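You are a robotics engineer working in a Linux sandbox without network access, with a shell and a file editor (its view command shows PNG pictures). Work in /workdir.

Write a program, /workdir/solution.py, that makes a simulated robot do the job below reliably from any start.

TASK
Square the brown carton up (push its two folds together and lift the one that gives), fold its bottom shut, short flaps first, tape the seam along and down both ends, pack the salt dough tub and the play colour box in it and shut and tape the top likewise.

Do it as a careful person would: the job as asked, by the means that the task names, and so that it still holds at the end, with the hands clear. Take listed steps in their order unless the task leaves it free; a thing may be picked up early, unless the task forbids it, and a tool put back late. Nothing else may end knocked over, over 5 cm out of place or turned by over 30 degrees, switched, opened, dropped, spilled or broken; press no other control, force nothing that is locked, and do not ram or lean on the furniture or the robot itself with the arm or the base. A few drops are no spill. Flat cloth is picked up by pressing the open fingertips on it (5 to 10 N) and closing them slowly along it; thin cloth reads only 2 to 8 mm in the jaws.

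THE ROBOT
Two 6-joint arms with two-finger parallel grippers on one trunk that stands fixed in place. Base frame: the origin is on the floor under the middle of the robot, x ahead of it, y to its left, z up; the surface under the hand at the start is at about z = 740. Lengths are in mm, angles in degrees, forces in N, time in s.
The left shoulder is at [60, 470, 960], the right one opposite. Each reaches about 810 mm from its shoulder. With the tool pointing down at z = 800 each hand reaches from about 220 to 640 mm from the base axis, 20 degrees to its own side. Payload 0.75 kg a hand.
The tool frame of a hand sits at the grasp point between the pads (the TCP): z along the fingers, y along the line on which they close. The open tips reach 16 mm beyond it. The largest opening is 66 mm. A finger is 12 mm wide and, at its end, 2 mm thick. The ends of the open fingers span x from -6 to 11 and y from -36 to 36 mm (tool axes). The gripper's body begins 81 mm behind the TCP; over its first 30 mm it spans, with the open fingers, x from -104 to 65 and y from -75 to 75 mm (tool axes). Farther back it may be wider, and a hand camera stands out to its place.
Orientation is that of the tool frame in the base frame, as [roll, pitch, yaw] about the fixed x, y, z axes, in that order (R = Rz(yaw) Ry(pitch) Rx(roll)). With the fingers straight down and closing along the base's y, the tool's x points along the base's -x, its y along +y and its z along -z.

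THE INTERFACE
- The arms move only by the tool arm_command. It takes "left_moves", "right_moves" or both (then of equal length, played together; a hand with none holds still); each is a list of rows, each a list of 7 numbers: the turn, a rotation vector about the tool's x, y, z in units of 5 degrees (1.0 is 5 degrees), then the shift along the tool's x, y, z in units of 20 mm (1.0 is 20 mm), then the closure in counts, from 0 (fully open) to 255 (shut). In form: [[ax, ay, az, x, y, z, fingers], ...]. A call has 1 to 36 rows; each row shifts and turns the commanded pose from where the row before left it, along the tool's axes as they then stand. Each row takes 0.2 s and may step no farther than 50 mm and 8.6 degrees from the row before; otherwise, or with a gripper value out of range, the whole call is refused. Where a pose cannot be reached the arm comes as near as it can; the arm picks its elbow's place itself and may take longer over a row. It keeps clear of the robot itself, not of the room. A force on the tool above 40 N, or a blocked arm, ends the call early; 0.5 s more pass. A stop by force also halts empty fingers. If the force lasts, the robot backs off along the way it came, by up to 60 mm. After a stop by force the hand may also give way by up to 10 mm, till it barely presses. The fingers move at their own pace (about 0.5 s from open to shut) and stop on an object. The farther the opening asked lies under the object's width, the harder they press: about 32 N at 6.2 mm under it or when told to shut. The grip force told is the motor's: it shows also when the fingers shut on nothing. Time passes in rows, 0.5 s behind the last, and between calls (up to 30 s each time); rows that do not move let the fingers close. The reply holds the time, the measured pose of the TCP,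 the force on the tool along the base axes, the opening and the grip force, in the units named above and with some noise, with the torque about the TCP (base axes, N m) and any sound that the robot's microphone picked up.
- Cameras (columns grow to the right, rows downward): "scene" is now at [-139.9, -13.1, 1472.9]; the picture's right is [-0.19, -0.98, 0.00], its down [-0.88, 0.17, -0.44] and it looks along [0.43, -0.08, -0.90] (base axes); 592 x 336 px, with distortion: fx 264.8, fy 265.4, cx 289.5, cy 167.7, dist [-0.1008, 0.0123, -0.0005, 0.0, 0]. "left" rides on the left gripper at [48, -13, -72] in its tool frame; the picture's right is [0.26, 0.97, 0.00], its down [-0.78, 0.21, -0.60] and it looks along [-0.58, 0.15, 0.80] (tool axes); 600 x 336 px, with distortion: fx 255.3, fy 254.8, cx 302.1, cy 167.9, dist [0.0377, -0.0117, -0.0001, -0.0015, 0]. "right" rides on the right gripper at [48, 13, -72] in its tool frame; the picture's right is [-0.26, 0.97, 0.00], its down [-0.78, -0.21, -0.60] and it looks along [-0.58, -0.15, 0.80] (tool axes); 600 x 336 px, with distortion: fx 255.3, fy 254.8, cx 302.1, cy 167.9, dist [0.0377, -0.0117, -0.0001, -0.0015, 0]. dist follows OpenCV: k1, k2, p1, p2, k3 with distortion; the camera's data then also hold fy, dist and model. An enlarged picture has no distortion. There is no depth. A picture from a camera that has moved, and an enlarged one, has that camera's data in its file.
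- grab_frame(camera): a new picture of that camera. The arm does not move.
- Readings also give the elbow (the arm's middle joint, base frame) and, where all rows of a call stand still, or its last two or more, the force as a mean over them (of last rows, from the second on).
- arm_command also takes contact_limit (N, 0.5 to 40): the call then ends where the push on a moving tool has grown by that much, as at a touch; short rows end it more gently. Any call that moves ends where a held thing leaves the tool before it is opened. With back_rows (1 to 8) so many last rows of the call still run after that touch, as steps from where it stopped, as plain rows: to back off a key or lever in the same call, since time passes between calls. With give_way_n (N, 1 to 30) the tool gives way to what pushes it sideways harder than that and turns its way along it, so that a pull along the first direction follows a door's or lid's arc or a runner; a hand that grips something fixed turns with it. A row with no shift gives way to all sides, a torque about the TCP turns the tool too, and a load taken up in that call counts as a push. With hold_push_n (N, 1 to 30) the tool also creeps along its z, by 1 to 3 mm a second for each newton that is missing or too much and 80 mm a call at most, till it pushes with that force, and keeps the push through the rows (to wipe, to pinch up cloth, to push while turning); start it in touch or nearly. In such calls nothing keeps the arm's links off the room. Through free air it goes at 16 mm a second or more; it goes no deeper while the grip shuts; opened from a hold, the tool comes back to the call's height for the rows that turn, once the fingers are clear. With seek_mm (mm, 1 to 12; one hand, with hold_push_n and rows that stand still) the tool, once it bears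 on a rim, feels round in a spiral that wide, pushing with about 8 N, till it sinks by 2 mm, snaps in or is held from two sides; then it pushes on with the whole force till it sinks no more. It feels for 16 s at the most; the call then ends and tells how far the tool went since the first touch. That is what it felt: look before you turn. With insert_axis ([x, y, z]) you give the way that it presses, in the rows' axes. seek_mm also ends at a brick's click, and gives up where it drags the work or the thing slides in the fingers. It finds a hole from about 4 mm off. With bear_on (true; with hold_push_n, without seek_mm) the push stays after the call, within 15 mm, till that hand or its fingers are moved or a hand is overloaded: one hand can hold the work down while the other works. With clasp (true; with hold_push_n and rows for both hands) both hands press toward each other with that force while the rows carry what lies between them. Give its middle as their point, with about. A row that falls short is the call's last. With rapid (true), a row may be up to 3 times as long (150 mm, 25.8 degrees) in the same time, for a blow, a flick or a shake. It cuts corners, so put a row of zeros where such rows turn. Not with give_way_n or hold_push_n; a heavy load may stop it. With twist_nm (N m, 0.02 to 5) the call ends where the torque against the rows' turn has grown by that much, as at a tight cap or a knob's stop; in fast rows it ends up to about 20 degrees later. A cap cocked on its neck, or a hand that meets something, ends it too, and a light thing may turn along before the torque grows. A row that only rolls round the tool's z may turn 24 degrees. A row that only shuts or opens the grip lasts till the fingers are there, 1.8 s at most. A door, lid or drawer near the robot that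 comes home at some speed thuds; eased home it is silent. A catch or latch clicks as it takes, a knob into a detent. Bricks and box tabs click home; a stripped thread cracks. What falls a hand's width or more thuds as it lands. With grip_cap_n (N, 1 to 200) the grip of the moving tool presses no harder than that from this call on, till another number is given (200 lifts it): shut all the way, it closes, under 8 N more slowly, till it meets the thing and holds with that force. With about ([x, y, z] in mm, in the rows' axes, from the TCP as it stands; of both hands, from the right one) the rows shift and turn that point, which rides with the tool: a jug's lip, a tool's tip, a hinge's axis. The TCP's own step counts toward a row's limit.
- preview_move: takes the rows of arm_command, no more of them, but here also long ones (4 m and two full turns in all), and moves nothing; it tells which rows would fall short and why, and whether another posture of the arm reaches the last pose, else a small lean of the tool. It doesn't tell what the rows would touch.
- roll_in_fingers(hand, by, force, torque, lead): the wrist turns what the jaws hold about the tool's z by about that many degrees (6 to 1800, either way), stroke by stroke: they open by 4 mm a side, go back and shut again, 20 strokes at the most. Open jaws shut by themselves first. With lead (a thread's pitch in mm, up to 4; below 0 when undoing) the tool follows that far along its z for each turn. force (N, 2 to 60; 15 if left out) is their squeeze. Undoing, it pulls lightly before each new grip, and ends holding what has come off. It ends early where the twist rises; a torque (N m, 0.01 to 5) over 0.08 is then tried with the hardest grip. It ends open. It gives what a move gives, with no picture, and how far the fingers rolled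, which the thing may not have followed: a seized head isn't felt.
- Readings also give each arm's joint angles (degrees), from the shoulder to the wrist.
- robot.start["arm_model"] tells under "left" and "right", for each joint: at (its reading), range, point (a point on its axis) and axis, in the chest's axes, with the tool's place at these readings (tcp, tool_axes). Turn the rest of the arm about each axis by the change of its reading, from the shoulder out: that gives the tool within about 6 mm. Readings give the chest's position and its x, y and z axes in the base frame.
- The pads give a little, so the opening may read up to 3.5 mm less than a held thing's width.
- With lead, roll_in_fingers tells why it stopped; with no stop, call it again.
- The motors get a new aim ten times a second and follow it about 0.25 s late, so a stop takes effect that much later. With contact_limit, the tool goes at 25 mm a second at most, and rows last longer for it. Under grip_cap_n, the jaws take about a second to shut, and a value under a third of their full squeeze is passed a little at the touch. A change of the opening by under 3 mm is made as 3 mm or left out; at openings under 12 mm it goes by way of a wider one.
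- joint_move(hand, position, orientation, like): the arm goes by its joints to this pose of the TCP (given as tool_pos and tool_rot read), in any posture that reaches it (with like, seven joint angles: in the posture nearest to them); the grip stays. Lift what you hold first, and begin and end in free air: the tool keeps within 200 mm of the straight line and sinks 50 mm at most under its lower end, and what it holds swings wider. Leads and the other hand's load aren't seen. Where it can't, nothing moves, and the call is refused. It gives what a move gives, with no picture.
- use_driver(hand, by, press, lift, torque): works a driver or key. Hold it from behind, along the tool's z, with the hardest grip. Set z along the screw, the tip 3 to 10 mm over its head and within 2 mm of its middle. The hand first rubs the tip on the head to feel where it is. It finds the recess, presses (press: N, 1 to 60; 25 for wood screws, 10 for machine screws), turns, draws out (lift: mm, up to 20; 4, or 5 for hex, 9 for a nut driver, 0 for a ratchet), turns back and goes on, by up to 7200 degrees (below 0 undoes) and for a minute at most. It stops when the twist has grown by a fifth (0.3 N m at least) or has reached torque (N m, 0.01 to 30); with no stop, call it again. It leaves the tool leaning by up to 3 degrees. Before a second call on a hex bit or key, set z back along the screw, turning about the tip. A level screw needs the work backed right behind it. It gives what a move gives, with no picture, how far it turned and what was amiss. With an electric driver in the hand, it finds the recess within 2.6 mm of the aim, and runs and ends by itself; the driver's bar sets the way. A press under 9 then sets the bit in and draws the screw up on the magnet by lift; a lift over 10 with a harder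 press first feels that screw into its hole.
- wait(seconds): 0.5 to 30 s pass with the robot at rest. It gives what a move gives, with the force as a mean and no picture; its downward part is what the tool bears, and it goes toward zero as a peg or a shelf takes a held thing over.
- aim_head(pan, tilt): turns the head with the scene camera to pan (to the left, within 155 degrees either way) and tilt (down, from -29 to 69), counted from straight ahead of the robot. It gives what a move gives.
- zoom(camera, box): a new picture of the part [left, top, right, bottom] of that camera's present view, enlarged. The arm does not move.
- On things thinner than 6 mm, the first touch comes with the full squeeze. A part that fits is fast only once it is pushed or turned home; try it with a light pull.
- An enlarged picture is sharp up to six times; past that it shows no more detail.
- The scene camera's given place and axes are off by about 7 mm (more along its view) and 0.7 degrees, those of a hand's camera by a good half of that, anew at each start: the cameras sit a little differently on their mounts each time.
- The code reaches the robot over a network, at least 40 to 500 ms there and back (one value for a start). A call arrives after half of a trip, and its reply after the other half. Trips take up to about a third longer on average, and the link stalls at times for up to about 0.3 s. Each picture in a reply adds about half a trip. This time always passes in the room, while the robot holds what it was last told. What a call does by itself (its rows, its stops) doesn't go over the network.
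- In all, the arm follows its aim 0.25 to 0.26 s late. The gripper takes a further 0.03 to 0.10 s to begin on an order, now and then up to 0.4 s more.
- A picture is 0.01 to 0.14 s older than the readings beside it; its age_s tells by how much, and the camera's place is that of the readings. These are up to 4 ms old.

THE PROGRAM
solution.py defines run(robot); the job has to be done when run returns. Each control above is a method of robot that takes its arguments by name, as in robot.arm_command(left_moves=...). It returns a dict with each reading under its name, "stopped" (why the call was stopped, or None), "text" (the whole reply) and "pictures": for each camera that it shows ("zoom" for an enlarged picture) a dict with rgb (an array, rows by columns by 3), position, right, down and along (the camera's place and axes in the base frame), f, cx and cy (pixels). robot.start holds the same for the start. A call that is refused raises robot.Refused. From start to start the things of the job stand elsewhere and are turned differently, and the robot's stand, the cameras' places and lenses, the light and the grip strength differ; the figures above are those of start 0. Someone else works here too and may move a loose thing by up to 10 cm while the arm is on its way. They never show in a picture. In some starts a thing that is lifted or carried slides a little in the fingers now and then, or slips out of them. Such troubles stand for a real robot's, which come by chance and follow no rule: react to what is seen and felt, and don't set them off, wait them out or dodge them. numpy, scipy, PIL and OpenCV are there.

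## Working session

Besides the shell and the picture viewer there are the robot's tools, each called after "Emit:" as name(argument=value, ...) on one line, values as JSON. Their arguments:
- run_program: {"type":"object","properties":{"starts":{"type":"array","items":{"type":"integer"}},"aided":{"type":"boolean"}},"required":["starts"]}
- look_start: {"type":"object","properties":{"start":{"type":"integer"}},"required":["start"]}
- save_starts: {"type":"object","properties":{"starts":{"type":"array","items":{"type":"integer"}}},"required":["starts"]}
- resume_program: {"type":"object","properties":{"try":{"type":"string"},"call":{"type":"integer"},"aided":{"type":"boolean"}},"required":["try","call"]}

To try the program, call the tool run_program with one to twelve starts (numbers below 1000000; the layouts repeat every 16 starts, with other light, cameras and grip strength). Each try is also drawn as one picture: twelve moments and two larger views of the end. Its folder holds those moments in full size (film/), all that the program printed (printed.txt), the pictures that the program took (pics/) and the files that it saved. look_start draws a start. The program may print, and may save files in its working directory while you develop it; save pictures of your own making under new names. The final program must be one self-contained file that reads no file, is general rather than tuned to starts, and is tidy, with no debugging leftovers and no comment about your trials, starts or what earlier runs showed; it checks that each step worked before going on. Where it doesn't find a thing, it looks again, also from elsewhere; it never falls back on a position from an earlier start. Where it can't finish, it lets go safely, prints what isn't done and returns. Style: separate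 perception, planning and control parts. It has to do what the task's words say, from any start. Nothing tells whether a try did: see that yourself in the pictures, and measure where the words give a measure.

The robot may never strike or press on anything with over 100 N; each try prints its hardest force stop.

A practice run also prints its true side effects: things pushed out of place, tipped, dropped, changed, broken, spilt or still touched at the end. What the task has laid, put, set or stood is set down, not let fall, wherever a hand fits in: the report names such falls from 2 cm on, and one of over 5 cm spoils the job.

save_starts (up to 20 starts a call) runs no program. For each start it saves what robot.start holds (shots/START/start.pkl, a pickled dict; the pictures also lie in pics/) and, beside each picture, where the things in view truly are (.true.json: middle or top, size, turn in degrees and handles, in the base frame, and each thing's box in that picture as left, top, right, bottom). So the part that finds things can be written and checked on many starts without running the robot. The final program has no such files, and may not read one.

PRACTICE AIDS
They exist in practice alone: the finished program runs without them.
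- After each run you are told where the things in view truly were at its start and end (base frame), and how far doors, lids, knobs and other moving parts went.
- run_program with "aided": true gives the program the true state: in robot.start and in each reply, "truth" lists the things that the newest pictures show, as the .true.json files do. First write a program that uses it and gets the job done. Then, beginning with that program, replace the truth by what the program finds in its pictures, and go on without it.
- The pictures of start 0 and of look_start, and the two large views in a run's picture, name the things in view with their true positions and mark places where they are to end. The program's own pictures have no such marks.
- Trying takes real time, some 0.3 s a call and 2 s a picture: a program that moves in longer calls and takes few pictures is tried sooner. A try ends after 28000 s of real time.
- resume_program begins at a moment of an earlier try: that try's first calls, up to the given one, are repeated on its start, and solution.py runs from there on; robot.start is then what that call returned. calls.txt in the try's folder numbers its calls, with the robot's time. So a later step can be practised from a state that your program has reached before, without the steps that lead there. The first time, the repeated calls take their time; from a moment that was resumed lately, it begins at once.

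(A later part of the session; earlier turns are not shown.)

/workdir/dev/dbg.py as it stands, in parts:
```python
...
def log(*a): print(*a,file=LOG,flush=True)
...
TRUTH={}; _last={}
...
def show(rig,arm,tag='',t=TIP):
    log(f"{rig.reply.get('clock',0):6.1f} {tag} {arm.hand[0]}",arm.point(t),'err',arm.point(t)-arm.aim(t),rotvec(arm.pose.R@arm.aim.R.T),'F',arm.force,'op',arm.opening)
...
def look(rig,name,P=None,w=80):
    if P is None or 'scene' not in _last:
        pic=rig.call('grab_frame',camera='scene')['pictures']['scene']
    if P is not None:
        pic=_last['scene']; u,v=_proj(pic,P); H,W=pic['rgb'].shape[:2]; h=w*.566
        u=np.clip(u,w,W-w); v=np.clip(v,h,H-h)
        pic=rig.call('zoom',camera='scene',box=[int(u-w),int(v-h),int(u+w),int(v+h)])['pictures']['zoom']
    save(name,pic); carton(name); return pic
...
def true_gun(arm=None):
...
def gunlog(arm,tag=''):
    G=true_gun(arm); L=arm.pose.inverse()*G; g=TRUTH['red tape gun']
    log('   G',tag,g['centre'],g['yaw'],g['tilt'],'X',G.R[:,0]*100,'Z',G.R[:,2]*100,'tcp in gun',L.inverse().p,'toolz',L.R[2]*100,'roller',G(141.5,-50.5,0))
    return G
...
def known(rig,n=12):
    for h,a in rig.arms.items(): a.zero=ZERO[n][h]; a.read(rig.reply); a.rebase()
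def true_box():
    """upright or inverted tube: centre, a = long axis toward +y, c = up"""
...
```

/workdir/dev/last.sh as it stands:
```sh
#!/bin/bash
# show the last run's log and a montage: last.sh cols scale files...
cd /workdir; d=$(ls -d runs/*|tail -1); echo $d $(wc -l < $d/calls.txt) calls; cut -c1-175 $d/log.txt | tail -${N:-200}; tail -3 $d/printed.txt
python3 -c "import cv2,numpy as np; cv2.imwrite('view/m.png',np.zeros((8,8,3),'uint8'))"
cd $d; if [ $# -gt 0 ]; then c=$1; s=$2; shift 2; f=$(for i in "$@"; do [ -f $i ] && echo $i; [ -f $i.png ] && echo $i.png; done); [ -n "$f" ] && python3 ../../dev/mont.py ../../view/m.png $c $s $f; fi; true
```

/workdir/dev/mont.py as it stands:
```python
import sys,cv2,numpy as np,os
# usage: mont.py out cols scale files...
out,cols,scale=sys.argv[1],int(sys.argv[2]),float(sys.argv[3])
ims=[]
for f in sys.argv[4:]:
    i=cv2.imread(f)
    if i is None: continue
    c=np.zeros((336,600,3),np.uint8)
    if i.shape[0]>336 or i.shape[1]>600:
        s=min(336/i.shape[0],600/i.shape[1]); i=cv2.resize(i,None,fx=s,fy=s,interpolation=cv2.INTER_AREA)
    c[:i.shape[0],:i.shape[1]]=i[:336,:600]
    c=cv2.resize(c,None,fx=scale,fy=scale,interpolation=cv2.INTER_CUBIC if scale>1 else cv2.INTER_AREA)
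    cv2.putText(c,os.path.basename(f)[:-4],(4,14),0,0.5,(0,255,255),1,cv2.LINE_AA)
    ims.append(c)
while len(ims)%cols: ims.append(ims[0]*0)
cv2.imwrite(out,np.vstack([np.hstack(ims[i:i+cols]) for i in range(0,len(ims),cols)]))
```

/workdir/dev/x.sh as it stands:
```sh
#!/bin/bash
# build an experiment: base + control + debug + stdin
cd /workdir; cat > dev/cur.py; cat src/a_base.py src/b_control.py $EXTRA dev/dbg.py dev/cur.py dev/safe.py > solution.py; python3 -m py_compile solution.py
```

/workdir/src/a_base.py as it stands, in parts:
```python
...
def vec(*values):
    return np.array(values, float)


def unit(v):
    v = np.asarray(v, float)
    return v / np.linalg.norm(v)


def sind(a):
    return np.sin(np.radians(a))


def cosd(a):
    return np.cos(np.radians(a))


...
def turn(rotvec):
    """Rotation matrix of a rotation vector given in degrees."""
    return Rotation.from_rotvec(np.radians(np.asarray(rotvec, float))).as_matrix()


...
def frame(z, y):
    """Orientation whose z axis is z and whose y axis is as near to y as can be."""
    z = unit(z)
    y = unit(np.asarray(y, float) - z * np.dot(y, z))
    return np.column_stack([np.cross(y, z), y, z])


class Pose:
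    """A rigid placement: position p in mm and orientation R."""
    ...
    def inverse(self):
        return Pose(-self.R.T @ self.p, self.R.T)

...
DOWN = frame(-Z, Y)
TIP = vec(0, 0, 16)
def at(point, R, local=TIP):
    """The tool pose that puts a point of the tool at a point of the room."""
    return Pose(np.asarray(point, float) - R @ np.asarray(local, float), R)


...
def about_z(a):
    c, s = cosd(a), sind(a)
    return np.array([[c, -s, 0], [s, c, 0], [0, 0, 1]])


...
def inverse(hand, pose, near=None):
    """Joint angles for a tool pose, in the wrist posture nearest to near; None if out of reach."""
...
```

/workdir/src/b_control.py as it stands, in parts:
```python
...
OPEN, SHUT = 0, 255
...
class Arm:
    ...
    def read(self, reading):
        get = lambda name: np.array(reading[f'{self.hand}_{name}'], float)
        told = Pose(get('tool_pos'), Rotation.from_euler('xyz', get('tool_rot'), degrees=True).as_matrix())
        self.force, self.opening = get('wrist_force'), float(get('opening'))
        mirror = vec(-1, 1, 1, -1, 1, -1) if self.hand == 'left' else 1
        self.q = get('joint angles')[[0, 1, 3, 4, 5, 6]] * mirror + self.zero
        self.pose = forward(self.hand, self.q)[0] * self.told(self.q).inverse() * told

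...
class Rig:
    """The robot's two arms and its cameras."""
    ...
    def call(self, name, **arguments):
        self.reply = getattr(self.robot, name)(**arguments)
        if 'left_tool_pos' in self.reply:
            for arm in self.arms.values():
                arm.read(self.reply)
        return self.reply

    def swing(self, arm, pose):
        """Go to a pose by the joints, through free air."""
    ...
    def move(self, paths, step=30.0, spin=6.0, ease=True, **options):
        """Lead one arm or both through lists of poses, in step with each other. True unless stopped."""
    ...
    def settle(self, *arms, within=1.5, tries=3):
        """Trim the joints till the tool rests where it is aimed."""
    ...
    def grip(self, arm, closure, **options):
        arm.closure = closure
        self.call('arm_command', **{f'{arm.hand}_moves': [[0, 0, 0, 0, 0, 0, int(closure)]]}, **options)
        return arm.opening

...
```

View /workdir/view/m.png

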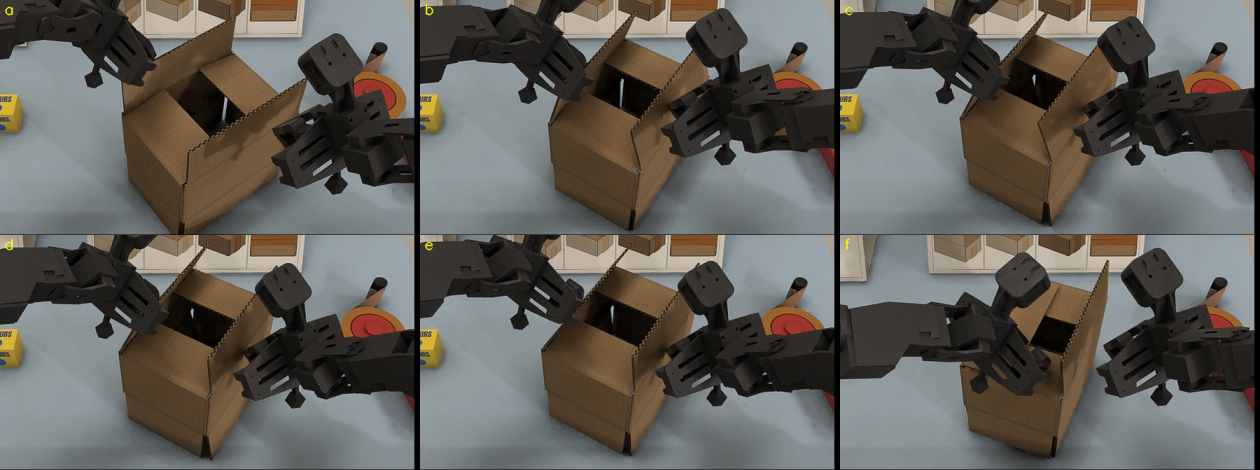

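```bash
cd /workdir; dev/x.sh <<'EOF'
def run(robot):
    rig=Rig(robot); L,R=rig.left,rig.right; known(rig)
    look(rig,'s0'); B=true_box(); c=B.p+40*Z
    B=Pose(B.p,about_z(148)); a_,b_=B.R[:,0],B.R[:,1]
    L.closure=R.closure=SHUT
    def ori(a,out,along=0):
        s=-1 if a is L else 1
        z=unit(-Z-s*b_*np.tan(np.radians(out))-a_*np.tan(np.radians(along)))
        return frame(z,-b_)
    def pose(a,ang,r=56,out=None,along=0,da=0):
        s=-1 if a is L else 1; off=5.5
        p=B(da,s*(70-r*sind(ang)+off*cosd(ang)),49+r*cosd(ang)+off*sind(ang))
        return at(p,ori(a,np.interp(ang,(0,60),(5,27)) if out is None else out,along))
    for a in (L,R): log(inverse(a.hand,pose(a,-30)),inverse(a.hand,pose(a,60)))
    rig.move({a:pose(a,-30)+60*Z for a in (L,R)}); rig.move({a:pose(a,-25) for a in (L,R)}); rig.settle(L,R); look(rig,'a',c,100)
    rig.move({a:[pose(a,x) for x in (-10,0,10,20)] for a in (L,R)},step=8); show(rig,L,'20'); show(rig,R,'20'); look(rig,'b',c,100)
    rig.move({a:[pose(a,x,r) for x,r in ((30,55),(45,52),(60,49),(70,46))] for a in (L,R)},step=8); show(rig,L,'70'); show(rig,R,'70'); look(rig,'c',c,100)
    R.push=vec(0,0,-7); L.push=vec(0,0,-5)
    rig.move({R:pose(R,90,44,45,0,-35),L:pose(L,86,46,0,30,35)},step=8,spin=4); show(rig,L,'90'); show(rig,R,'90'); look(rig,'d',c,100)
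    for k in (1,2,3):
        L.closure=255-60*k; rig.move({L:L.aim+b_*23/3})
    show(rig,L,'open'); look(rig,'e',c,100)
    L.push=vec(0,0,-14); rig.move({L:at(B(35,0,54),L.aim.R)}); show(rig,L,'hold')
    R.push=vec(0,0,0); rig.move({R:R.aim+40*Z+b_*30}); look(rig,'f',c,100); show(rig,L,'hold')
EOF
```

```text
(no output)
```

Emit:
resume_program(try="045_start12", call=128, aided=true)

```text
start 12: the program ran to its end; ended at 297 s after 1 calls; force stops 0; side effects: none; picture: runs/048_start12/film.png
truly, at the start (base frame, mm): brown carton middle [403.0, 5.0, 742.0], turned -90.0 degrees; salt dough tub middle [442.0, 196.0, 771.0], turned 13.0 degrees; brown carton inside top [361.0, 5.0, 813.0], turned -90.0 degrees; play colour box middle [466.0, 296.0, 765.0], turned -91.0 degrees; brown carton back bottom flap middle [319.0, -135.0, 751.0], turned to 0.0 degrees (shut 90.0, open 0.0); brown carton back wall middle [403.0, -135.0, 751.0], turned to 178.0 degrees (shut 90.0, open 0.0); brown carton front bottom flap middle [319.0, 5.0, 742.0], turned to 0.0 degrees (shut 90.0, open 0.0); brown carton left bottom flap middle [323.0, 35.0, 748.0], turned to 0.0 degrees (shut 90.0, open 0.0); brown carton back top flap middle [487.0, -135.0, 751.0], turned to 0.0 degrees (shut 90.0, open 0.0); brown carton left wall middle [403.0, 35.0, 748.0], turned to 2.0 degrees (shut 90.0, open 0.0); brown carton front top flap middle [487.0, 5.0, 742.0], turned to 0.0 degrees (shut 90.0, open 0.0); brown carton left top flap middle [483.0, 35.0, 748.0], turned to 0.0 degrees (shut 90.0, open 0.0); pin cap middle [423.0, 450.0, 749.0], turned 90.0 degrees; press piston middle [528.0, 445.0, 777.0], turned 90.0 degrees; noodle die middle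 [328.0, 450.0, 747.0], turned 90.0 degrees; red tape gun middle [442.0, -371.0, 769.0], turned 10.0 degrees
truly, at the end (base frame, mm): brown carton middle [291.0, -106.0, 859.0], turned -54.0 degrees; salt dough tub middle [301.0, 340.0, 771.0], turned 13.0 degrees; brown carton inside top [350.0, -64.0, 901.0], turned -54.0 degrees; play colour box middle [466.0, 296.0, 765.0], turned -91.0 degrees; brown carton right bottom flap middle [389.0, -119.0, 909.0], turned to 81.5 degrees (shut 90.0, open 0.0); brown carton left bottom flap middle [311.0, -11.0, 909.0], turned to 80.2 degrees (shut 90.0, open 0.0); brown carton back bottom flap middle [409.0, -24.0, 943.0], turned to 0.3 degrees (shut 90.0, open 0.0); brown carton front bottom flap middle [291.0, -106.0, 943.0], turned to 0.4 degrees (shut 90.0, open 0.0); brown carton right wall middle [410.0, -147.0, 859.0], turned to 89.2 degrees (shut 90.0, open 0.0); brown carton left wall middle [291.0, 18.0, 859.0], turned to 89.2 degrees (shut 90.0, open 0.0); brown carton back wall middle [409.0, -24.0, 859.0], turned to 90.8 degrees (shut 90.0, open 0.0); brown carton right top flap middle [409.0, -148.0, 779.0], turned to 0.0 degrees (shut 90.0, open 0.0); brown carton left top flap middle [291.0, 18.0, 779.0], turned to -0.0 degrees (shut 90.0, open 0.0); brown carton back top flap middle [409.0, -24.0, 775.0], turned to 0.3 degrees (shut 90.0, open 0.0); brown carton front top flap middle [292.0, -105.0, 775.0], turned to 1.2 degrees (shut 90.0, open 0.0); red tape gun middle [442.0, -371.0, 769.0], turned 10.0 degrees
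truly, parts that move: brown carton back bottom flap turns from 90 (shut) to 0 (open) degrees: 0 at the start, 0 to 0.3 on the way, 0.3 at the end; brown carton back wall turns from 90 (shut) to 0 (open) degrees: 178 at the start, 90.8 to 178 on the way, 90.8 at the end; brown carton front bottom flap turns from 90 (shut) to 0 (open) degrees: 0 at the start, 0 to 0.4 on the way, 0.4 at the end; brown carton left bottom flap turns from 90 (shut) to 0 (open) degrees: 0 at the start, 0 to 80.2 on the way, 80.2 at the end; brown carton back top flap turns from 90 (shut) to 0 (open) degrees: 0 at the start, 0 to 0.3 on the way, 0.3 at the end; brown carton left wall turns from 90 (shut) to 0 (open) degrees: 2 at the start, 2 to 89.2 on the way, 89.2 at the end; brown carton front top flap turns from 90 (shut) to 0 (open) degrees: 0 at the start, 0 to 1.2 on the way, 1.2 at the end; brown carton left top flap turns from 90 (shut) to 0 (open) degrees: 0 at the start, 0 to 0 on the way, -0 at the end
```

```bash
cd /workdir; dev/last.sh 3 0.7 a b c d e f | sed 's/[a-z]*f=-\?0 \?//g'
```

```text
runs/048_start12 129 calls
   T s0 ([291.0, -106.0, 859.0], -54.0, 90) bw=91 ftf=1 lbf=80 lw=89 rbf=82 rw=89
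[-50.6  47.5  33.   -4.8  97.9 -19.4] [-50.6  46.   42.7 -25.7  82.9 -17.3]
[ 53.5   5.7 100.5   0.4  68.8  85.3] [ 53.4   7.9 104.9   3.2  40.3  83.5]
CRASH Failed('the left hand cannot reach [ 396.   22. 1030.]') [('run', 420), ('move', 278), ('<genexpr>', 278), ('play', 287), ('row_to', 219)]
```

View /workdir/view/m.png

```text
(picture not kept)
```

```bash
cd /workdir; python3 - <<'EOF'
s=open('dev/cur.py').read()
s=s.replace("def pose(a,ang,r=56,out=None,along=0,da=0):","def pose(a,ang,r=56,out=None,along=None,da=0):\n        if along is None: along=22 if a is L else 0")
s=s.replace("pose(a,-30)+60*Z","pose(a,-30)+45*Z")
open('/tmp/x.py','w').write(s)
EOF
dev/x.sh < /tmp/x.py
```

```text
(no output)
```

Emit:
resume_program(try="045_start12", call=128, aided=true)

```text
start 12: the program ran to its end; ended at 315 s after 18 calls; force stops 0; side effects: none; picture: runs/049_start12/film.png
truly, at the start (base frame, mm): brown carton middle [403.0, 5.0, 742.0], turned -90.0 degrees; salt dough tub middle [442.0, 196.0, 771.0], turned 13.0 degrees; brown carton inside top [361.0, 5.0, 813.0], turned -90.0 degrees; play colour box middle [466.0, 296.0, 765.0], turned -91.0 degrees; brown carton back bottom flap middle [319.0, -135.0, 751.0], turned to 0.0 degrees (shut 90.0, open 0.0); brown carton back wall middle [403.0, -135.0, 751.0], turned to 178.0 degrees (shut 90.0, open 0.0); brown carton front bottom flap middle [319.0, 5.0, 742.0], turned to 0.0 degrees (shut 90.0, open 0.0); brown carton left bottom flap middle [323.0, 35.0, 748.0], turned to 0.0 degrees (shut 90.0, open 0.0); brown carton back top flap middle [487.0, -135.0, 751.0], turned to 0.0 degrees (shut 90.0, open 0.0); brown carton left wall middle [403.0, 35.0, 748.0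], turned to 2.0 degrees (shut 90.0, open 0.0); brown carton front top flap middle [487.0, 5.0, 742.0], turned to 0.0 degrees (shut 90.0, open 0.0); brown carton left top flap middle [483.0, 35.0, 748.0], turned to 0.0 degrees (shut 90.0, open 0.0); pin cap middle [423.0, 450.0, 749.0], turned 90.0 degrees; press piston middle [528.0, 445.0, 777.0], turned 90.0 degrees; noodle die middle [328.0, 450.0, 747.0], turned 90.0 degrees; red tape gun middle [442.0, -371.0, 769.0], turned 10.0 degrees
truly, at the end (base frame, mm): brown carton middle [330.0, -120.0, 859.0], turned -46.0 degrees; salt dough tub middle [301.0, 340.0, 771.0], turned 13.0 degrees; brown carton inside top [382.0, -70.0, 901.0], turned -46.0 degrees; play colour box middle [466.0, 296.0, 765.0], turned -91.0 degrees; brown carton front bottom flap middle [333.0, -117.0, 943.0], turned to 6.0 degrees (shut 90.0, open 0.0); brown carton back bottom flap middle [420.0, -35.0, 936.0], turned to 35.0 degrees (shut 90.0, open 0.0); brown carton back wall middle [435.0, -21.0, 859.0], turned to 90.4 degrees (shut 90.0, open 0.0); brown carton left bottom flap middle [337.0, -23.0, 907.0], turned to 84.5 degrees (shut 90.0, open 0.0); brown carton right bottom flap middle [428.0, -118.0, 906.0], turned to 85.5 degrees (shut 90.0, open 0.0); brown carton left wall middle [312.0, 3.0, 859.0], turned to 89.6 degrees (shut 90.0, open 0.0); brown carton right wall middle [453.0, -144.0, 859.0], turned to 89.6 degrees (shut 90.0, open 0.0); brown carton back top flap middle [435.0, -21.0, 775.0], turned to -0.8 degrees (shut 90.0, open 0.0); brown carton front top flap middle [331.0, -119.0, 775.0], turned to 1.3 degrees (shut 90.0, open 0.0); brown carton left top flap middle [312.0, 3.0, 779.0], turned to -0.0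 degrees (shut 90.0, open 0.0); brown carton right top flap middle [452.0, -144.0, 779.0], turned to 0.0 degrees (shut 90.0, open 0.0); red tape gun middle [442.0, -371.0, 769.0], turned 10.0 degrees
truly, parts that move: brown carton back bottom flap turns from 90 (shut) to 0 (open) degrees: 0 at the start, 0 to 48.8 on the way, 35 at the end; brown carton back wall turns from 90 (shut) to 0 (open) degrees: 178 at the start, 90.1 to 178 on the way, 90.4 at the end; brown carton front bottom flap turns from 90 (shut) to 0 (open) degrees: 0 at the start, 0 to 21.6 on the way, 6 at the end; brown carton left bottom flap turns from 90 (shut) to 0 (open) degrees: 0 at the start, 0 to 86.5 on the way, 84.5 at the end; brown carton back top flap turns from 90 (shut) to 0 (open) degrees: 0 at the start, -1.1 to 13.3 on the way, -0.8 at the end; brown carton left wall turns from 90 (shut) to 0 (open) degrees: 2 at the start, 2 to 89.9 on the way, 89.6 at the end; brown carton front top flap turns from 90 (shut) to 0 (open) degrees: 0 at the start, -7.3 to 5.8 on the way, 1.3 at the end; brown carton left top flap turns from 90 (shut) to 0 (open) degrees: 0 at the start, 0 to 0 on the way, -0 at the end
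```

```bash
cd /workdir; dev/last.sh 3 0.7 a b c d e f | sed 's/[a-z]*f=-\?0 \?//g'
```

```text
runs/049_start12 146 calls
   T s0 ([291.0, -106.0, 859.0], -54.0, 90) bw=91 ftf=1 lbf=80 lw=89 rbf=82 rw=89
[-53.8  26.3  73.3   4.3  58.4 -22.5] [-53.9  29.3  74.3 -21.   48.8  -6.9]
[ 53.5   5.7 100.5   0.4  68.8  85.3] [ 53.4   7.9 104.9   3.2  40.3  83.5]
   T a ([291.0, -106.0, 859.0], -54.0, 90) bbf=1 bw=91 ftf=1 lbf=80 lw=89 rbf=81 rw=89
 304.3 20 l [398.1   0.1 962.1] err [19.4 16.4 -0.4] [ 0.9 -0.4  2.1] F [ 6.4 -4.   3.4] op 0.0
 304.3 20 r [ 318.4 -116.7  962.1] err [-1.  -5.4 -0.4] [-0.8  0.5 -0.1] F [2.6 3.8 2.1] op 0.0
   T b ([296.0, -99.0, 859.0], -58.0, 90) bbf=16 btf=1 bw=91 fbf=13 ftf=1 lbf=81 lw=89 rbf=82 rw=89
 306.7 70 l [421.3  -7.8 945.8] err [57.1 31.7 16.9] [-1.1 -3.   5.5] F [11.1  7.4 13.8] op 0.0
 306.7 70 r [323.4 -88.6 932.4] err [-10.5  -0.4   3.5] [-0.6  0.7  1. ] F [-11.2  -8.5  14.5] op 0.0
   T c ([319.0, -98.0, 858.0], -55.0, 91) bbf=22 btf=13 bw=90 fbf=22 ftf=-7 lbf=82 lw=90 rbf=82 rw=90
   ! arm_command stopped in row 6 (left hand): the arm was blocked; the commanded pose is now the measured one
 308.5 90 l [415.7  14.6 946.8] err [0. 0. 0.] [0. 0. 0.] F [-3.2  5.6  1.3] op 0.0
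 308.5 90 r [ 331.3 -100.3  910.8] err [0. 0. 0.] [0. 0. 0.] F [-4.5 -6.6 -0.8] op 0.0
   T d ([336.0, -103.0, 859.0], -39.0, 90) bbf=17 btf=-1 bw=91 fbf=8 ftf=-1 lbf=80 lw=89 rbf=82 rw=89
 311.9 open l [432.1  19.2 942.4] err [28.6 24.1 -4.3] [ 0.9 -0.1  3.3] F [-1.2 17.9  2.1] op 45.4
   T e ([341.0, -107.0, 859.0], -43.0, 88) bbf=24 btf=-1 bw=91 fbf=9 ftf=2 lbf=81 lw=89 rbf=84 rw=89
   ! arm_command stopped in row 5 (left hand): the arm was blocked; the commanded pose is now the measured one
 313.4 hold l [419.8  14.5 929.7] err [0. 0. 0.] [0. 0. 0.] F [-2.4  3.   1.3] op 47.3
   T f ([330.0, -120.0, 859.0], -46.0, 90) bbf=35 btf=-1 bw=90 fbf=6 ftf=1 lbf=84 lw=90 rbf=86 rw=90
   0.0 hold l [428.1  21.9 929.7] err [8.3 7.3 0.1] [0.1 0.1 1. ] F [-1.6  1.6 -2.6] op 47.0
```

View /workdir/view/m.png

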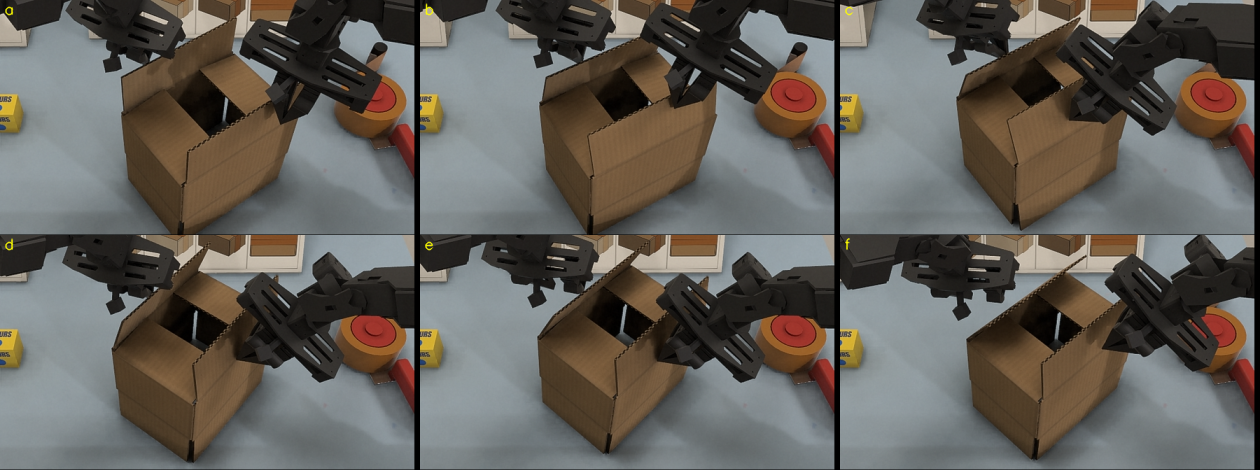

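```bash
cd /workdir; dev/x.sh <<'EOF'
def run(robot):
    rig=Rig(robot); L,R=rig.left,rig.right; known(rig)
    look(rig,'s0'); B=true_box(); c=B.p+40*Z
    L.closure=R.closure=SHUT
    def pose(a,ang,r=50):
        s=1 if a is L else -1
        t=np.interp(ang,(0,90,135),(45,25,15))
        z=B.R@vec(-s*sind(t),0,-cosd(t))
        p=B(s*(100-r*sind(ang)+3.5*cosd(ang)),0,45+r*cosd(ang)+3.5*sind(ang))
        return at(p,frame(z,B.R[:,0]))
    def fold(a0,a1):
        n=max(1,int(abs(a1-a0)/10)); rig.move({a:[pose(a,x) for x in np.linspace(a0,a1,n+1)[1:]] for a in (L,R)},step=10)
    rig.move({a:pose(a,60) for a in (L,R)})
    for t in (10,10,20):
        fold(60,150); rig.call('wait',seconds=t); look(rig,'a',c,100); fold(150,60); look(rig,'b',c,100)
    rig.call('wait',seconds=20); look(rig,'b',c,100)
    rig.move({a:a.aim+80*Z for a in (L,R)})
EOF
```

```text
(no output)
```

Emit:
resume_program(try="045_start12", call=128, aided=true)

```text
start 12: the program ran to its end; ended at 377 s after 20 calls; force stops 0; side effects: none; picture: runs/050_start12/film.png
truly, at the start (base frame, mm): brown carton middle [403.0, 5.0, 742.0], turned -90.0 degrees; salt dough tub middle [442.0, 196.0, 771.0], turned 13.0 degrees; brown carton inside top [361.0, 5.0, 813.0], turned -90.0 degrees; play colour box middle [466.0, 296.0, 765.0], turned -91.0 degrees; brown carton back bottom flap middle [319.0, -135.0, 751.0], turned to 0.0 degrees (shut 90.0, open 0.0); brown carton back wall middle [403.0, -135.0, 751.0], turned to 178.0 degrees (shut 90.0, open 0.0); brown carton front bottom flap middle [319.0, 5.0, 742.0], turned to 0.0 degrees (shut 90.0, open 0.0); brown carton left bottom flap middle [323.0, 35.0, 748.0], turned to 0.0 degrees (shut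 90.0, open 0.0); brown carton back top flap middle [487.0, -135.0, 751.0], turned to 0.0 degrees (shut 90.0, open 0.0); brown carton left wall middle [403.0, 35.0, 748.0], turned to 2.0 degrees (shut 90.0, open 0.0); brown carton front top flap middle [487.0, 5.0, 742.0], turned to 0.0 degrees (shut 90.0, open 0.0); brown carton left top flap middle [483.0, 35.0, 748.0], turned to 0.0 degrees (shut 90.0, open 0.0); pin cap middle [423.0, 450.0, 749.0], turned 90.0 degrees; press piston middle [528.0, 445.0, 777.0], turned 90.0 degrees; noodle die middle [328.0, 450.0, 747.0], turned 90.0 degrees; red tape gun middle [442.0, -371.0, 769.0], turned 10.0 degrees
truly, at the end (base frame, mm): brown carton middle [291.0, -106.0, 859.0], turned -54.0 degrees; salt dough tub middle [301.0, 340.0, 771.0], turned 13.0 degrees; brown carton inside top [349.0, -64.0, 901.0], turned -54.0 degrees; play colour box middle [466.0, 296.0, 765.0], turned -91.0 degrees; brown carton left bottom flap middle [311.0, -11.0, 907.0], turned to 83.6 degrees (shut 90.0, open 0.0); brown carton right bottom flap middle [389.0, -119.0, 906.0], turned to 85.6 degrees (shut 90.0, open 0.0); brown carton front bottom flap middle [291.0, -106.0, 943.0], turned to 0.4 degrees (shut 90.0, open 0.0); brown carton back bottom flap middle [409.0, -24.0, 943.0], turned to 0.3 degrees (shut 90.0, open 0.0); brown carton right wall middle [409.0, -148.0, 859.0], turned to 89.3 degrees (shut 90.0, open 0.0); brown carton left wall middle [291.0, 18.0, 859.0], turned to 89.3 degrees (shut 90.0, open 0.0); brown carton back wall middle [409.0, -24.0, 859.0], turned to 90.7 degrees (shut 90.0, open 0.0); brown carton right top flap middle [409.0, -148.0, 779.0], turned to 0.0 degrees (shut 90.0, open 0.0);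 brown carton left top flap middle [291.0, 18.0, 779.0], turned to -0.0 degrees (shut 90.0, open 0.0); brown carton front top flap middle [291.0, -106.0, 775.0], turned to 1.1 degrees (shut 90.0, open 0.0); brown carton back top flap middle [408.0, -24.0, 775.0], turned to 0.4 degrees (shut 90.0, open 0.0); red tape gun middle [442.0, -371.0, 769.0], turned 10.0 degrees
truly, parts that move: brown carton back bottom flap turns from 90 (shut) to 0 (open) degrees: 0 at the start, 0 to 0.3 on the way, 0.3 at the end; brown carton back wall turns from 90 (shut) to 0 (open) degrees: 178 at the start, 90.5 to 178 on the way, 90.7 at the end; brown carton front bottom flap turns from 90 (shut) to 0 (open) degrees: 0 at the start, 0 to 0.4 on the way, 0.4 at the end; brown carton left bottom flap turns from 90 (shut) to 0 (open) degrees: 0 at the start, 0 to 138.3 on the way, 83.6 at the end; brown carton back top flap turns from 90 (shut) to 0 (open) degrees: 0 at the start, 0 to 0.4 on the way, 0.4 at the end; brown carton left wall turns from 90 (shut) to 0 (open) degrees: 2 at the start, 2 to 89.5 on the way, 89.3 at the end; brown carton front top flap turns from 90 (shut) to 0 (open) degrees: 0 at the start, 0 to 1.2 on the way, 1.1 at the end; brown carton left top flap turns from 90 (shut) to 0 (open) degrees: 0 at the start, 0 to 0 on the way, -0 at the end
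```

```bash
cd /workdir; dev/last.sh | sed 's/[a-z]*f=-\?0 \?//g'
```

```text
runs/050_start12 148 calls
   T s0 ([291.0, -106.0, 859.0], -54.0, 90) bw=91 ftf=1 lbf=80 lw=89 rbf=82 rw=89
   T a ([291.0, -106.0, 859.0], -54.0, 90) bw=91 ftf=1 lbf=138 lw=89 rbf=141 rw=89
   T b ([291.0, -106.0, 859.0], -55.0, 90) bw=90 ftf=1 lbf=84 lw=90 rbf=85 rw=90
   T a ([291.0, -106.0, 859.0], -54.0, 90) bw=91 ftf=1 lbf=138 lw=89 rbf=142 rw=89
   T b ([291.0, -106.0, 859.0], -54.0, 90) bw=91 ftf=1 lbf=84 lw=89 rbf=86 rw=89
   T a ([291.0, -106.0, 859.0], -54.0, 90) bw=91 ftf=1 lbf=138 lw=89 rbf=142 rw=89
   T b ([291.0, -106.0, 859.0], -54.0, 90) bw=91 ftf=1 lbf=84 lw=89 rbf=86 rw=89
   T b ([291.0, -106.0, 859.0], -54.0, 90) bw=91 ftf=1 lbf=84 lw=89 rbf=86 rw=89
```

```bash
cd /workdir; dev/x.sh <<'EOF'
def run(robot):
    rig=Rig(robot); L,R=rig.left,rig.right; known(rig)
    look(rig,'s0'); B=true_box(); c=B.p+40*Z
    L.closure=R.closure=SHUT
    def pose(a,ang,r=45,t=None):
        s=1 if a is L else -1
        if t is None: t=np.interp(ang,(0,90,125),(45,25,20))
        z=B.R@vec(-s*sind(t),0,-cosd(t))
        p=B(s*(100-r*sind(ang)-5*-cosd(ang)),0,45+r*cosd(ang)+3.5*sind(ang))
        return at(p,frame(z,B.R[:,0]))
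    def force(a,ang,F):
        s=1 if a is L else -1
        a.push=B.R@vec(-s*cosd(ang),0,-sind(ang))*F
    rig.move({a:pose(a,60) for a in (L,R)})
    for a in (L,R): force(a,125,4)
    rig.move({a:[pose(a,x) for x in (90,110,125)] for a in (L,R)},step=10); look(rig,'a',c,100)
    for a in (L,R):
        force(a,150,8); rig.move({a:pose(a,150,38,3)},step=5,spin=4); show(rig,a,'150'); look(rig,'a',c,100)
        force(a,125,4); rig.move({a:pose(a,125)},step=10)
    L.push=R.push=vec(0,0,0)
    rig.move({a:[pose(a,80),pose(a,80)+85*Z] for a in (L,R)}); look(rig,'a',c,100)
    B=true_box(); B=Pose(B.p,about_z(146)); a_,b_=B.R[:,0],B.R[:,1]
    def ori(a,out,along=0):
        s=-1 if a is L else 1
        z=unit(-Z-s*b_*np.tan(np.radians(out))-a_*np.tan(np.radians(along)))
        return frame(z,-b_)
    def pose(a,ang,r=56,out=None,along=None,da=0):
        if along is None: along=22 if a is L else 0
        s=-1 if a is L else 1; off=5.5
        p=B(da,s*(70-r*sind(ang)+off*cosd(ang)),49+r*cosd(ang)+off*sind(ang))
        return at(p,ori(a,np.interp(ang,(0,60),(5,27)) if out is None else out,along))
    rig.move({a:pose(a,-30)+45*Z for a in (L,R)}); rig.move({a:pose(a,-25) for a in (L,R)}); rig.settle(L,R)
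    for x,r in ((-10,56),(5,56),(20,56),(35,54),(50,51),(62,48),(72,46)):
        for a in (L,R):
            s=-1 if a is L else 1
            a.push=B.R@vec(0,-s*cosd(x),-sind(x))*8*max(0,min(x,7+.38*x))/r
        rig.move({a:pose(a,x,r) for a in (L,R)},step=8)
        if x in (20,50,72): show(rig,L,x); show(rig,R,x); look(rig,f'x{x}',c,100)
    R.push=vec(0,0,-8); L.push=vec(0,0,-6)
    rig.move({R:pose(R,90,44,45,0,-35),L:pose(L,86,46,0,30,35)},step=8,spin=4); show(rig,L,'90'); show(rig,R,'90'); look(rig,'d',c,100)
    for k in (1,2,3):
        L.closure=255-60*k; rig.move({L:L.aim+b_*23/3})
    show(rig,L,'open'); look(rig,'e',c,100)
    L.push=vec(0,0,-14); rig.move({L:at(B(35,0,54),L.aim.R)}); show(rig,L,'hold')
    R.push=vec(0,0,0); rig.move({R:R.aim+40*Z+b_*30}); look(rig,'f',c,100); show(rig,L,'hold')
EOF
```

```text
(no output)
```

Emit:
resume_program(try="045_start12", call=128, aided=true)

```text
start 12: the program ran to its end; ended at 330 s after 36 calls; force stops 0; side effects: parcel back bottom is still touched; parcel front bottom is still touched; picture: runs/051_start12/film.png
truly, at the start (base frame, mm): brown carton middle [403.0, 5.0, 742.0], turned -90.0 degrees; salt dough tub middle [442.0, 196.0, 771.0], turned 13.0 degrees; brown carton inside top [361.0, 5.0, 813.0], turned -90.0 degrees; play colour box middle [466.0, 296.0, 765.0], turned -91.0 degrees; brown carton back bottom flap middle [319.0, -135.0, 751.0], turned to 0.0 degrees (shut 90.0, open 0.0); brown carton back wall middle [403.0, -135.0, 751.0], turned to 178.0 degrees (shut 90.0, open 0.0); brown carton front bottom flap middle [319.0, 5.0, 742.0], turned to 0.0 degrees (shut 90.0, open 0.0); brown carton left bottom flap middle [323.0, 35.0,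 748.0], turned to 0.0 degrees (shut 90.0, open 0.0); brown carton back top flap middle [487.0, -135.0, 751.0], turned to 0.0 degrees (shut 90.0, open 0.0); brown carton left wall middle [403.0, 35.0, 748.0], turned to 2.0 degrees (shut 90.0, open 0.0); brown carton front top flap middle [487.0, 5.0, 742.0], turned to 0.0 degrees (shut 90.0, open 0.0); brown carton left top flap middle [483.0, 35.0, 748.0], turned to 0.0 degrees (shut 90.0, open 0.0); pin cap middle [423.0, 450.0, 749.0], turned 90.0 degrees; press piston middle [528.0, 445.0, 777.0], turned 90.0 degrees; noodle die middle [328.0, 450.0, 747.0], turned 90.0 degrees; red tape gun middle [442.0, -371.0, 769.0], turned 10.0 degrees
truly, at the end (base frame, mm): brown carton middle [297.0, -145.0, 859.0], turned -42.0 degrees; salt dough tub middle [301.0, 340.0, 771.0], turned 13.0 degrees; brown carton inside top [345.0, -91.0, 901.0], turned -42.0 degrees; play colour box middle [466.0, 296.0, 765.0], turned -91.0 degrees; brown carton left bottom flap middle [295.0, -47.0, 903.0], turned to 90.0 degrees (shut 90.0, open 0.0); brown carton back bottom flap middle [369.0, -64.0, 907.0], turned to 90.3 degrees (shut 90.0, open 0.0); brown carton front bottom flap middle [321.0, -118.0, 908.0], turned to 88.6 degrees (shut 90.0, open 0.0); brown carton right bottom flap middle [394.0, -135.0, 903.0], turned to 90.0 degrees (shut 90.0, open 0.0); brown carton left wall middle [269.0, -23.0, 859.0], turned to 90.2 degrees (shut 90.0, open 0.0); brown carton back wall middle [392.0, -37.0, 859.0], turned to 89.8 degrees (shut 90.0, open 0.0); brown carton right wall middle [421.0, -159.0, 859.0], turned to 90.2 degrees (shut 90.0, open 0.0); brown carton left top flap middle [269.0, -23.0, 779.0], turned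 to -0.0 degrees (shut 90.0, open 0.0); brown carton back top flap middle [394.0, -36.0, 775.0], turned to -2.9 degrees (shut 90.0, open 0.0); brown carton front top flap middle [300.0, -142.0, 775.0], turned to 5.8 degrees (shut 90.0, open 0.0); brown carton right top flap middle [421.0, -159.0, 779.0], turned to 0.0 degrees (shut 90.0, open 0.0); red tape gun middle [442.0, -371.0, 769.0], turned 10.0 degrees
truly, parts that move: brown carton back bottom flap turns from 90 (shut) to 0 (open) degrees: 0 at the start, 0 to 90.3 on the way, 90.3 at the end; brown carton back wall turns from 90 (shut) to 0 (open) degrees: 178 at the start, 87.4 to 178 on the way, 89.8 at the end; brown carton front bottom flap turns from 90 (shut) to 0 (open) degrees: 0 at the start, 0 to 88.6 on the way, 88.6 at the end; brown carton left bottom flap turns from 90 (shut) to 0 (open) degrees: 0 at the start, 0 to 145.2 on the way, 90 at the end; brown carton back top flap turns from 90 (shut) to 0 (open) degrees: 0 at the start, -2.9 to 1.8 on the way, -2.9 at the end; brown carton left wall turns from 90 (shut) to 0 (open) degrees: 2 at the start, 2 to 92.6 on the way, 90.2 at the end; brown carton front top flap turns from 90 (shut) to 0 (open) degrees: 0 at the start, 0 to 5.8 on the way, 5.8 at the end; brown carton left top flap turns from 90 (shut) to 0 (open) degrees: 0 at the start, 0 to 0 on the way, -0 at the end
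```

```bash
cd /workdir; dev/last.sh 3 0.7 x20 x50 x72 d e f | sed 's/[a-z]*f=-\?0 \?//g'
```

```text
runs/051_start12 164 calls
   T s0 ([291.0, -106.0, 859.0], -54.0, 90) bw=91 ftf=1 lbf=80 lw=89 rbf=82 rw=89
   T a ([291.0, -106.0, 859.0], -54.0, 90) bw=91 ftf=1 lbf=119 lw=89 rbf=123 rw=89
 301.9 150 l [300.8  -2.1 871.7] err [-3.2 -0.3 -1.1] [-0.   0.1 -0.6] F [-4.   8.   0.4] op 0.0
   T a ([289.0, -104.0, 859.0], -54.0, 90) bw=91 ftf=1 lbf=145 lw=89 rbf=125 rw=89
 304.8 150 r [ 402.6 -133.8  876.5] err [ 8.5 -7.9  3.6] [ 0.6 -0.  -1.9] F [-9.2 -5.1  0.7] op 0.0
   T a ([295.0, -111.0, 859.0], -54.0, 90) bw=91 ftf=1 lbf=124 lw=89 rbf=146 rw=89
   T a ([295.0, -111.0, 859.0], -54.0, 90) bw=91 ftf=1 lbf=83 lw=89 rbf=84 rw=89
 318.0 20 l [397.5 -12.7 963.5] err [13.1  9.7  1. ] [ 0.7 -0.9  1.1] F [4.9 0.8 4. ] op 0.0
 318.0 20 r [ 319.1 -118.8  961.7] err [-2.6 -3.5 -0.8] [-0.6  0.6 -0.1] F [2.9 5.  3.1] op 0.0
   T x20 ([297.0, -105.0, 859.0], -58.0, 90) bbf=18 bw=91 fbf=14 ftf=1 lbf=83 lw=89 rbf=84 rw=89
 320.1 50 l [387.8 -32.9 949.2] err [15.5  7.4  4.2] [ 0.  -1.4  1.2] F [ 5.  -0.3  7.3] op 0.0
 320.1 50 r [332.4 -99.6 948.5] err [-1.3 -2.2  3.5] [ 0.  -0.   0.2] F [1.1 2.  4.6] op 0.0
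   T x50 ([301.0, -108.0, 859.0], -58.0, 90) bbf=42 btf=1 bw=90 fbf=39 ftf=1 lbf=86 lw=90 rbf=86 rw=90
 322.3 72 l [372.4 -43.6 927.6] err [3.8 2.1 0.1] [-0.1 -0.4  0.1] F [2.9 0.1 8.3] op 0.0
 322.3 72 r [340.8 -93.2 928.5] err [ 3.4 -1.2  1.1] [ 0.5 -0.6 -0.1] F [0.4 0.6 8.7] op 0.0
   T x72 ([298.0, -110.0, 859.0], -58.0, 90) bbf=72 btf=-2 bw=91 fbf=66 ftf=4 lbf=88 lw=89 rbf=89 rw=89
 324.4 90 l [343.7 -26.8 922.7] err [6.  2.2 6. ] [-0.3 -0.6  0.2] F [ 3.7 -2.7  6.2] op 0.0
 324.4 90 r [ 360.4 -108.9  912.5] err [-7.2  1.1 -1. ] [-0.5 -0.3  0.9] F [0.2 4.4 4.1] op 0.0
   T d ([299.0, -116.0, 859.0], -54.0, 90) bbf=80 bw=87 fbf=86 ftf=2 lbf=89 lw=93 rbf=90 rw=93
 327.9 open l [335.2 -40.5 913.3] err [10.4  7.5 -3.4] [ 0.7 -0.3  0.9] F [-2.2 13.5  2.4] op 46.3
   T e ([301.0, -141.0, 859.0], -42.0, 90) bbf=89 bw=90 fbf=87 ftf=2 lbf=90 lw=90 rbf=90 rw=90
 328.8 hold l [332.6 -44.  911.8] err [ 8.5  5.2 -1.2] [ 0.6 -0.5  0.4] F [-1.2  9.3 13. ] op 46.6
   T f ([297.0, -145.0, 859.0], -42.0, 90) bbf=90 btf=-3 bw=90 fbf=89 ftf=6 lbf=90 lw=90 rbf=90 rw=90
   0.0 hold l [332.1 -44.7 911.7] err [ 8.1  4.6 -1.3] [ 0.6 -0.7  0.3] F [-0.5  9.  11.8] op 46.6
```

View /workdir/view/m.png

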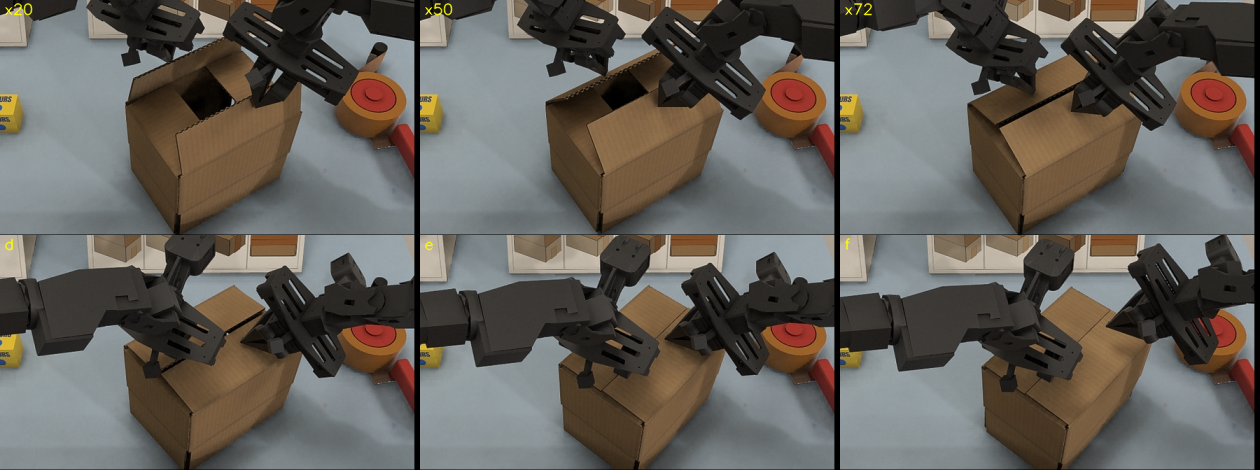

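```bash
cd /workdir; cat >> dev/dbg.py <<'EOF'
ROLLER=vec(141.5,-50.5,0)
def gun_pose(p,lean,tau):
    """gun with roller centre at p, travel azimuth tau, handle leaning forward by lean"""
    s=vec(cosd(tau),sind(tau),0); X_=-Z*cosd(lean)-s*sind(lean); Y_=-s*cosd(lean)+Z*sind(lean)
    return at(p,np.column_stack([X_,Y_,np.cross(X_,Y_)]),ROLLER)
EOF
dev/x.sh <<'EOF'
def run(robot):
    rig=Rig(robot); L,R=rig.left,rig.right; L.push=vec(0,0,-14); known(rig)
    look(rig,'s0'); B=true_box(); c=B.p+40*Z; G=true_gun(); tau=np.degrees(np.arctan2(B.R[1,0],B.R[0,0])); log(B.p,tau)
    Rg=G.R@about_z(180)@DOWN; p=G(-50,-18,0)
    rig.move({R:R.aim+vec(0,-120,60)})
    rig.swing(R,at(p+170*Z,Rg)); log(R.q)
    rig.grip(R,70)
    rig.move({R:at(p,Rg)}); rig.settle(R); show(rig,R,'at')
    rig.grip(R,SHUT); rig.grip(R,SHUT); show(rig,R,'gripped')
    piv=G(153,-18,-29)
    R.push=vec(0,0,2.5)
    rig.move({R:[at(piv+G.R@turn([0,a,0])@vec(-203,0,29),Rg) for a in (20,40,55)]},step=20)
    R.push=vec(0,0,4.5)
    rig.move({R:R.aim+70*Z}); look(rig,'up',G(50,0,150),110); gunlog(R)
    T=R.aim(TIP); goal=vec(400,-300,1050)
    total=tau-270-TRUTH['red tape gun']['yaw']; log(R.q,total)
    rig.move({R:[at(T+(goal-T)*s,about_z(total*s)@Rg) for s in np.linspace(0,1,12)[1:]]},spin=8); log(R.q)
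    look(rig,'yaw',goal-100*Z,110); G=gunlog(R); H=G.inverse()*R.pose
    rig.move({R:gun_pose(B(-170,0,40),0,tau)*H},spin=5); log(R.q)
    look(rig,'v',B(-130,0,60),100); G=gunlog(R); H=G.inverse()*R.pose
    rig.move({R:gun_pose(B(-135,0,-5),0,tau)*H},spin=5); rig.settle(R); log(R.q)
    look(rig,'w',B(-130,0,60),100); G=gunlog(R); log(B.inverse()(G(ROLLER)))
EOF
```

```text
(no output)
```

Emit:
resume_program(try="051_start12", call=164, aided=true)

```text
start 12: the program ran to its end; ended at 354 s after 18 calls; force stops 0; side effects: parcel back bottom is still touched; parcel gun is still touched; parcel front bottom is still touched; picture: runs/052_start12/film.png
truly, at the start (base frame, mm): brown carton middle [403.0, 5.0, 742.0], turned -90.0 degrees; salt dough tub middle [442.0, 196.0, 771.0], turned 13.0 degrees; brown carton inside top [361.0, 5.0, 813.0], turned -90.0 degrees; play colour box middle [466.0, 296.0, 765.0], turned -91.0 degrees; brown carton back bottom flap middle [319.0, -135.0, 751.0], turned to 0.0 degrees (shut 90.0, open 0.0); brown carton back wall middle [403.0, -135.0, 751.0], turned to 178.0 degrees (shut 90.0, open 0.0); brown carton front bottom flap middle [319.0, 5.0, 742.0], turned to 0.0 degrees (shut 90.0, open 0.0); brown carton left bottom flap middle [323.0, 35.0, 748.0], turned to 0.0 degrees (shut 90.0, open 0.0); brown carton back top flap middle [487.0, -135.0, 751.0], turned to 0.0 degrees (shut 90.0, open 0.0); brown carton left wall middle [403.0, 35.0, 748.0], turned to 2.0 degrees (shut 90.0, open 0.0); brown carton front top flap middle [487.0, 5.0, 742.0], turned to 0.0 degrees (shut 90.0, open 0.0); brown carton left top flap middle [483.0, 35.0, 748.0], turned to 0.0 degrees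 (shut 90.0, open 0.0); pin cap middle [423.0, 450.0, 749.0], turned 90.0 degrees; press piston middle [528.0, 445.0, 777.0], turned 90.0 degrees; noodle die middle [328.0, 450.0, 747.0], turned 90.0 degrees; red tape gun middle [442.0, -371.0, 769.0], turned 10.0 degrees
truly, at the end (base frame, mm): brown carton middle [297.0, -146.0, 859.0], turned -42.0 degrees; salt dough tub middle [301.0, 340.0, 771.0], turned 13.0 degrees; brown carton inside top [344.0, -93.0, 901.0], turned -42.0 degrees; play colour box middle [466.0, 296.0, 765.0], turned -91.0 degrees; brown carton left bottom flap middle [295.0, -48.0, 903.0], turned to 90.0 degrees (shut 90.0, open 0.0); brown carton back bottom flap middle [368.0, -65.0, 907.0], turned to 90.3 degrees (shut 90.0, open 0.0); brown carton front bottom flap middle [320.0, -120.0, 908.0], turned to 88.6 degrees (shut 90.0, open 0.0); red tape gun middle [416.0, -329.0, 1027.0], turned -124.0 degrees; brown carton left wall middle [268.0, -25.0, 859.0], turned to 90.2 degrees (shut 90.0, open 0.0); brown carton back wall middle [392.0, -38.0, 859.0], turned to 89.8 degrees (shut 90.0, open 0.0); brown carton right bottom flap middle [393.0, -136.0, 903.0], turned to 90.0 degrees (shut 90.0, open 0.0); brown carton left top flap middle [268.0, -24.0, 779.0], turned to -0.0 degrees (shut 90.0, open 0.0); brown carton back top flap middle [393.0, -37.0, 775.0], turned to -3.4 degrees (shut 90.0, open 0.0); brown carton right wall middle [420.0, -160.0, 859.0], turned to 90.2 degrees (shut 90.0, open 0.0); brown carton front top flap middle [300.0, -143.0, 775.0], turned to 6.6 degrees (shut 90.0, open 0.0); brown carton right top flap middle [420.0, -160.0, 779.0], turned to 0.0 degrees (shut 90.0, open 0.0)
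truly, parts that move: brown carton back bottom flap turns from 90 (shut) to 0 (open) degrees: 0 at the start, 0 to 90.3 on the way, 90.3 at the end; brown carton back wall turns from 90 (shut) to 0 (open) degrees: 178 at the start, 87.4 to 178 on the way, 89.8 at the end; brown carton front bottom flap turns from 90 (shut) to 0 (open) degrees: 0 at the start, 0 to 88.6 on the way, 88.6 at the end; brown carton left bottom flap turns from 90 (shut) to 0 (open) degrees: 0 at the start, 0 to 145.2 on the way, 90 at the end; brown carton back top flap turns from 90 (shut) to 0 (open) degrees: 0 at the start, -3.4 to 1.8 on the way, -3.4 at the end; brown carton left wall turns from 90 (shut) to 0 (open) degrees: 2 at the start, 2 to 92.6 on the way, 90.2 at the end; brown carton front top flap turns from 90 (shut) to 0 (open) degrees: 0 at the start, 0 to 6.6 on the way, 6.6 at the end; brown carton left top flap turns from 90 (shut) to 0 (open) degrees: 0 at the start, 0 to 0 on the way, -0 at the end
```

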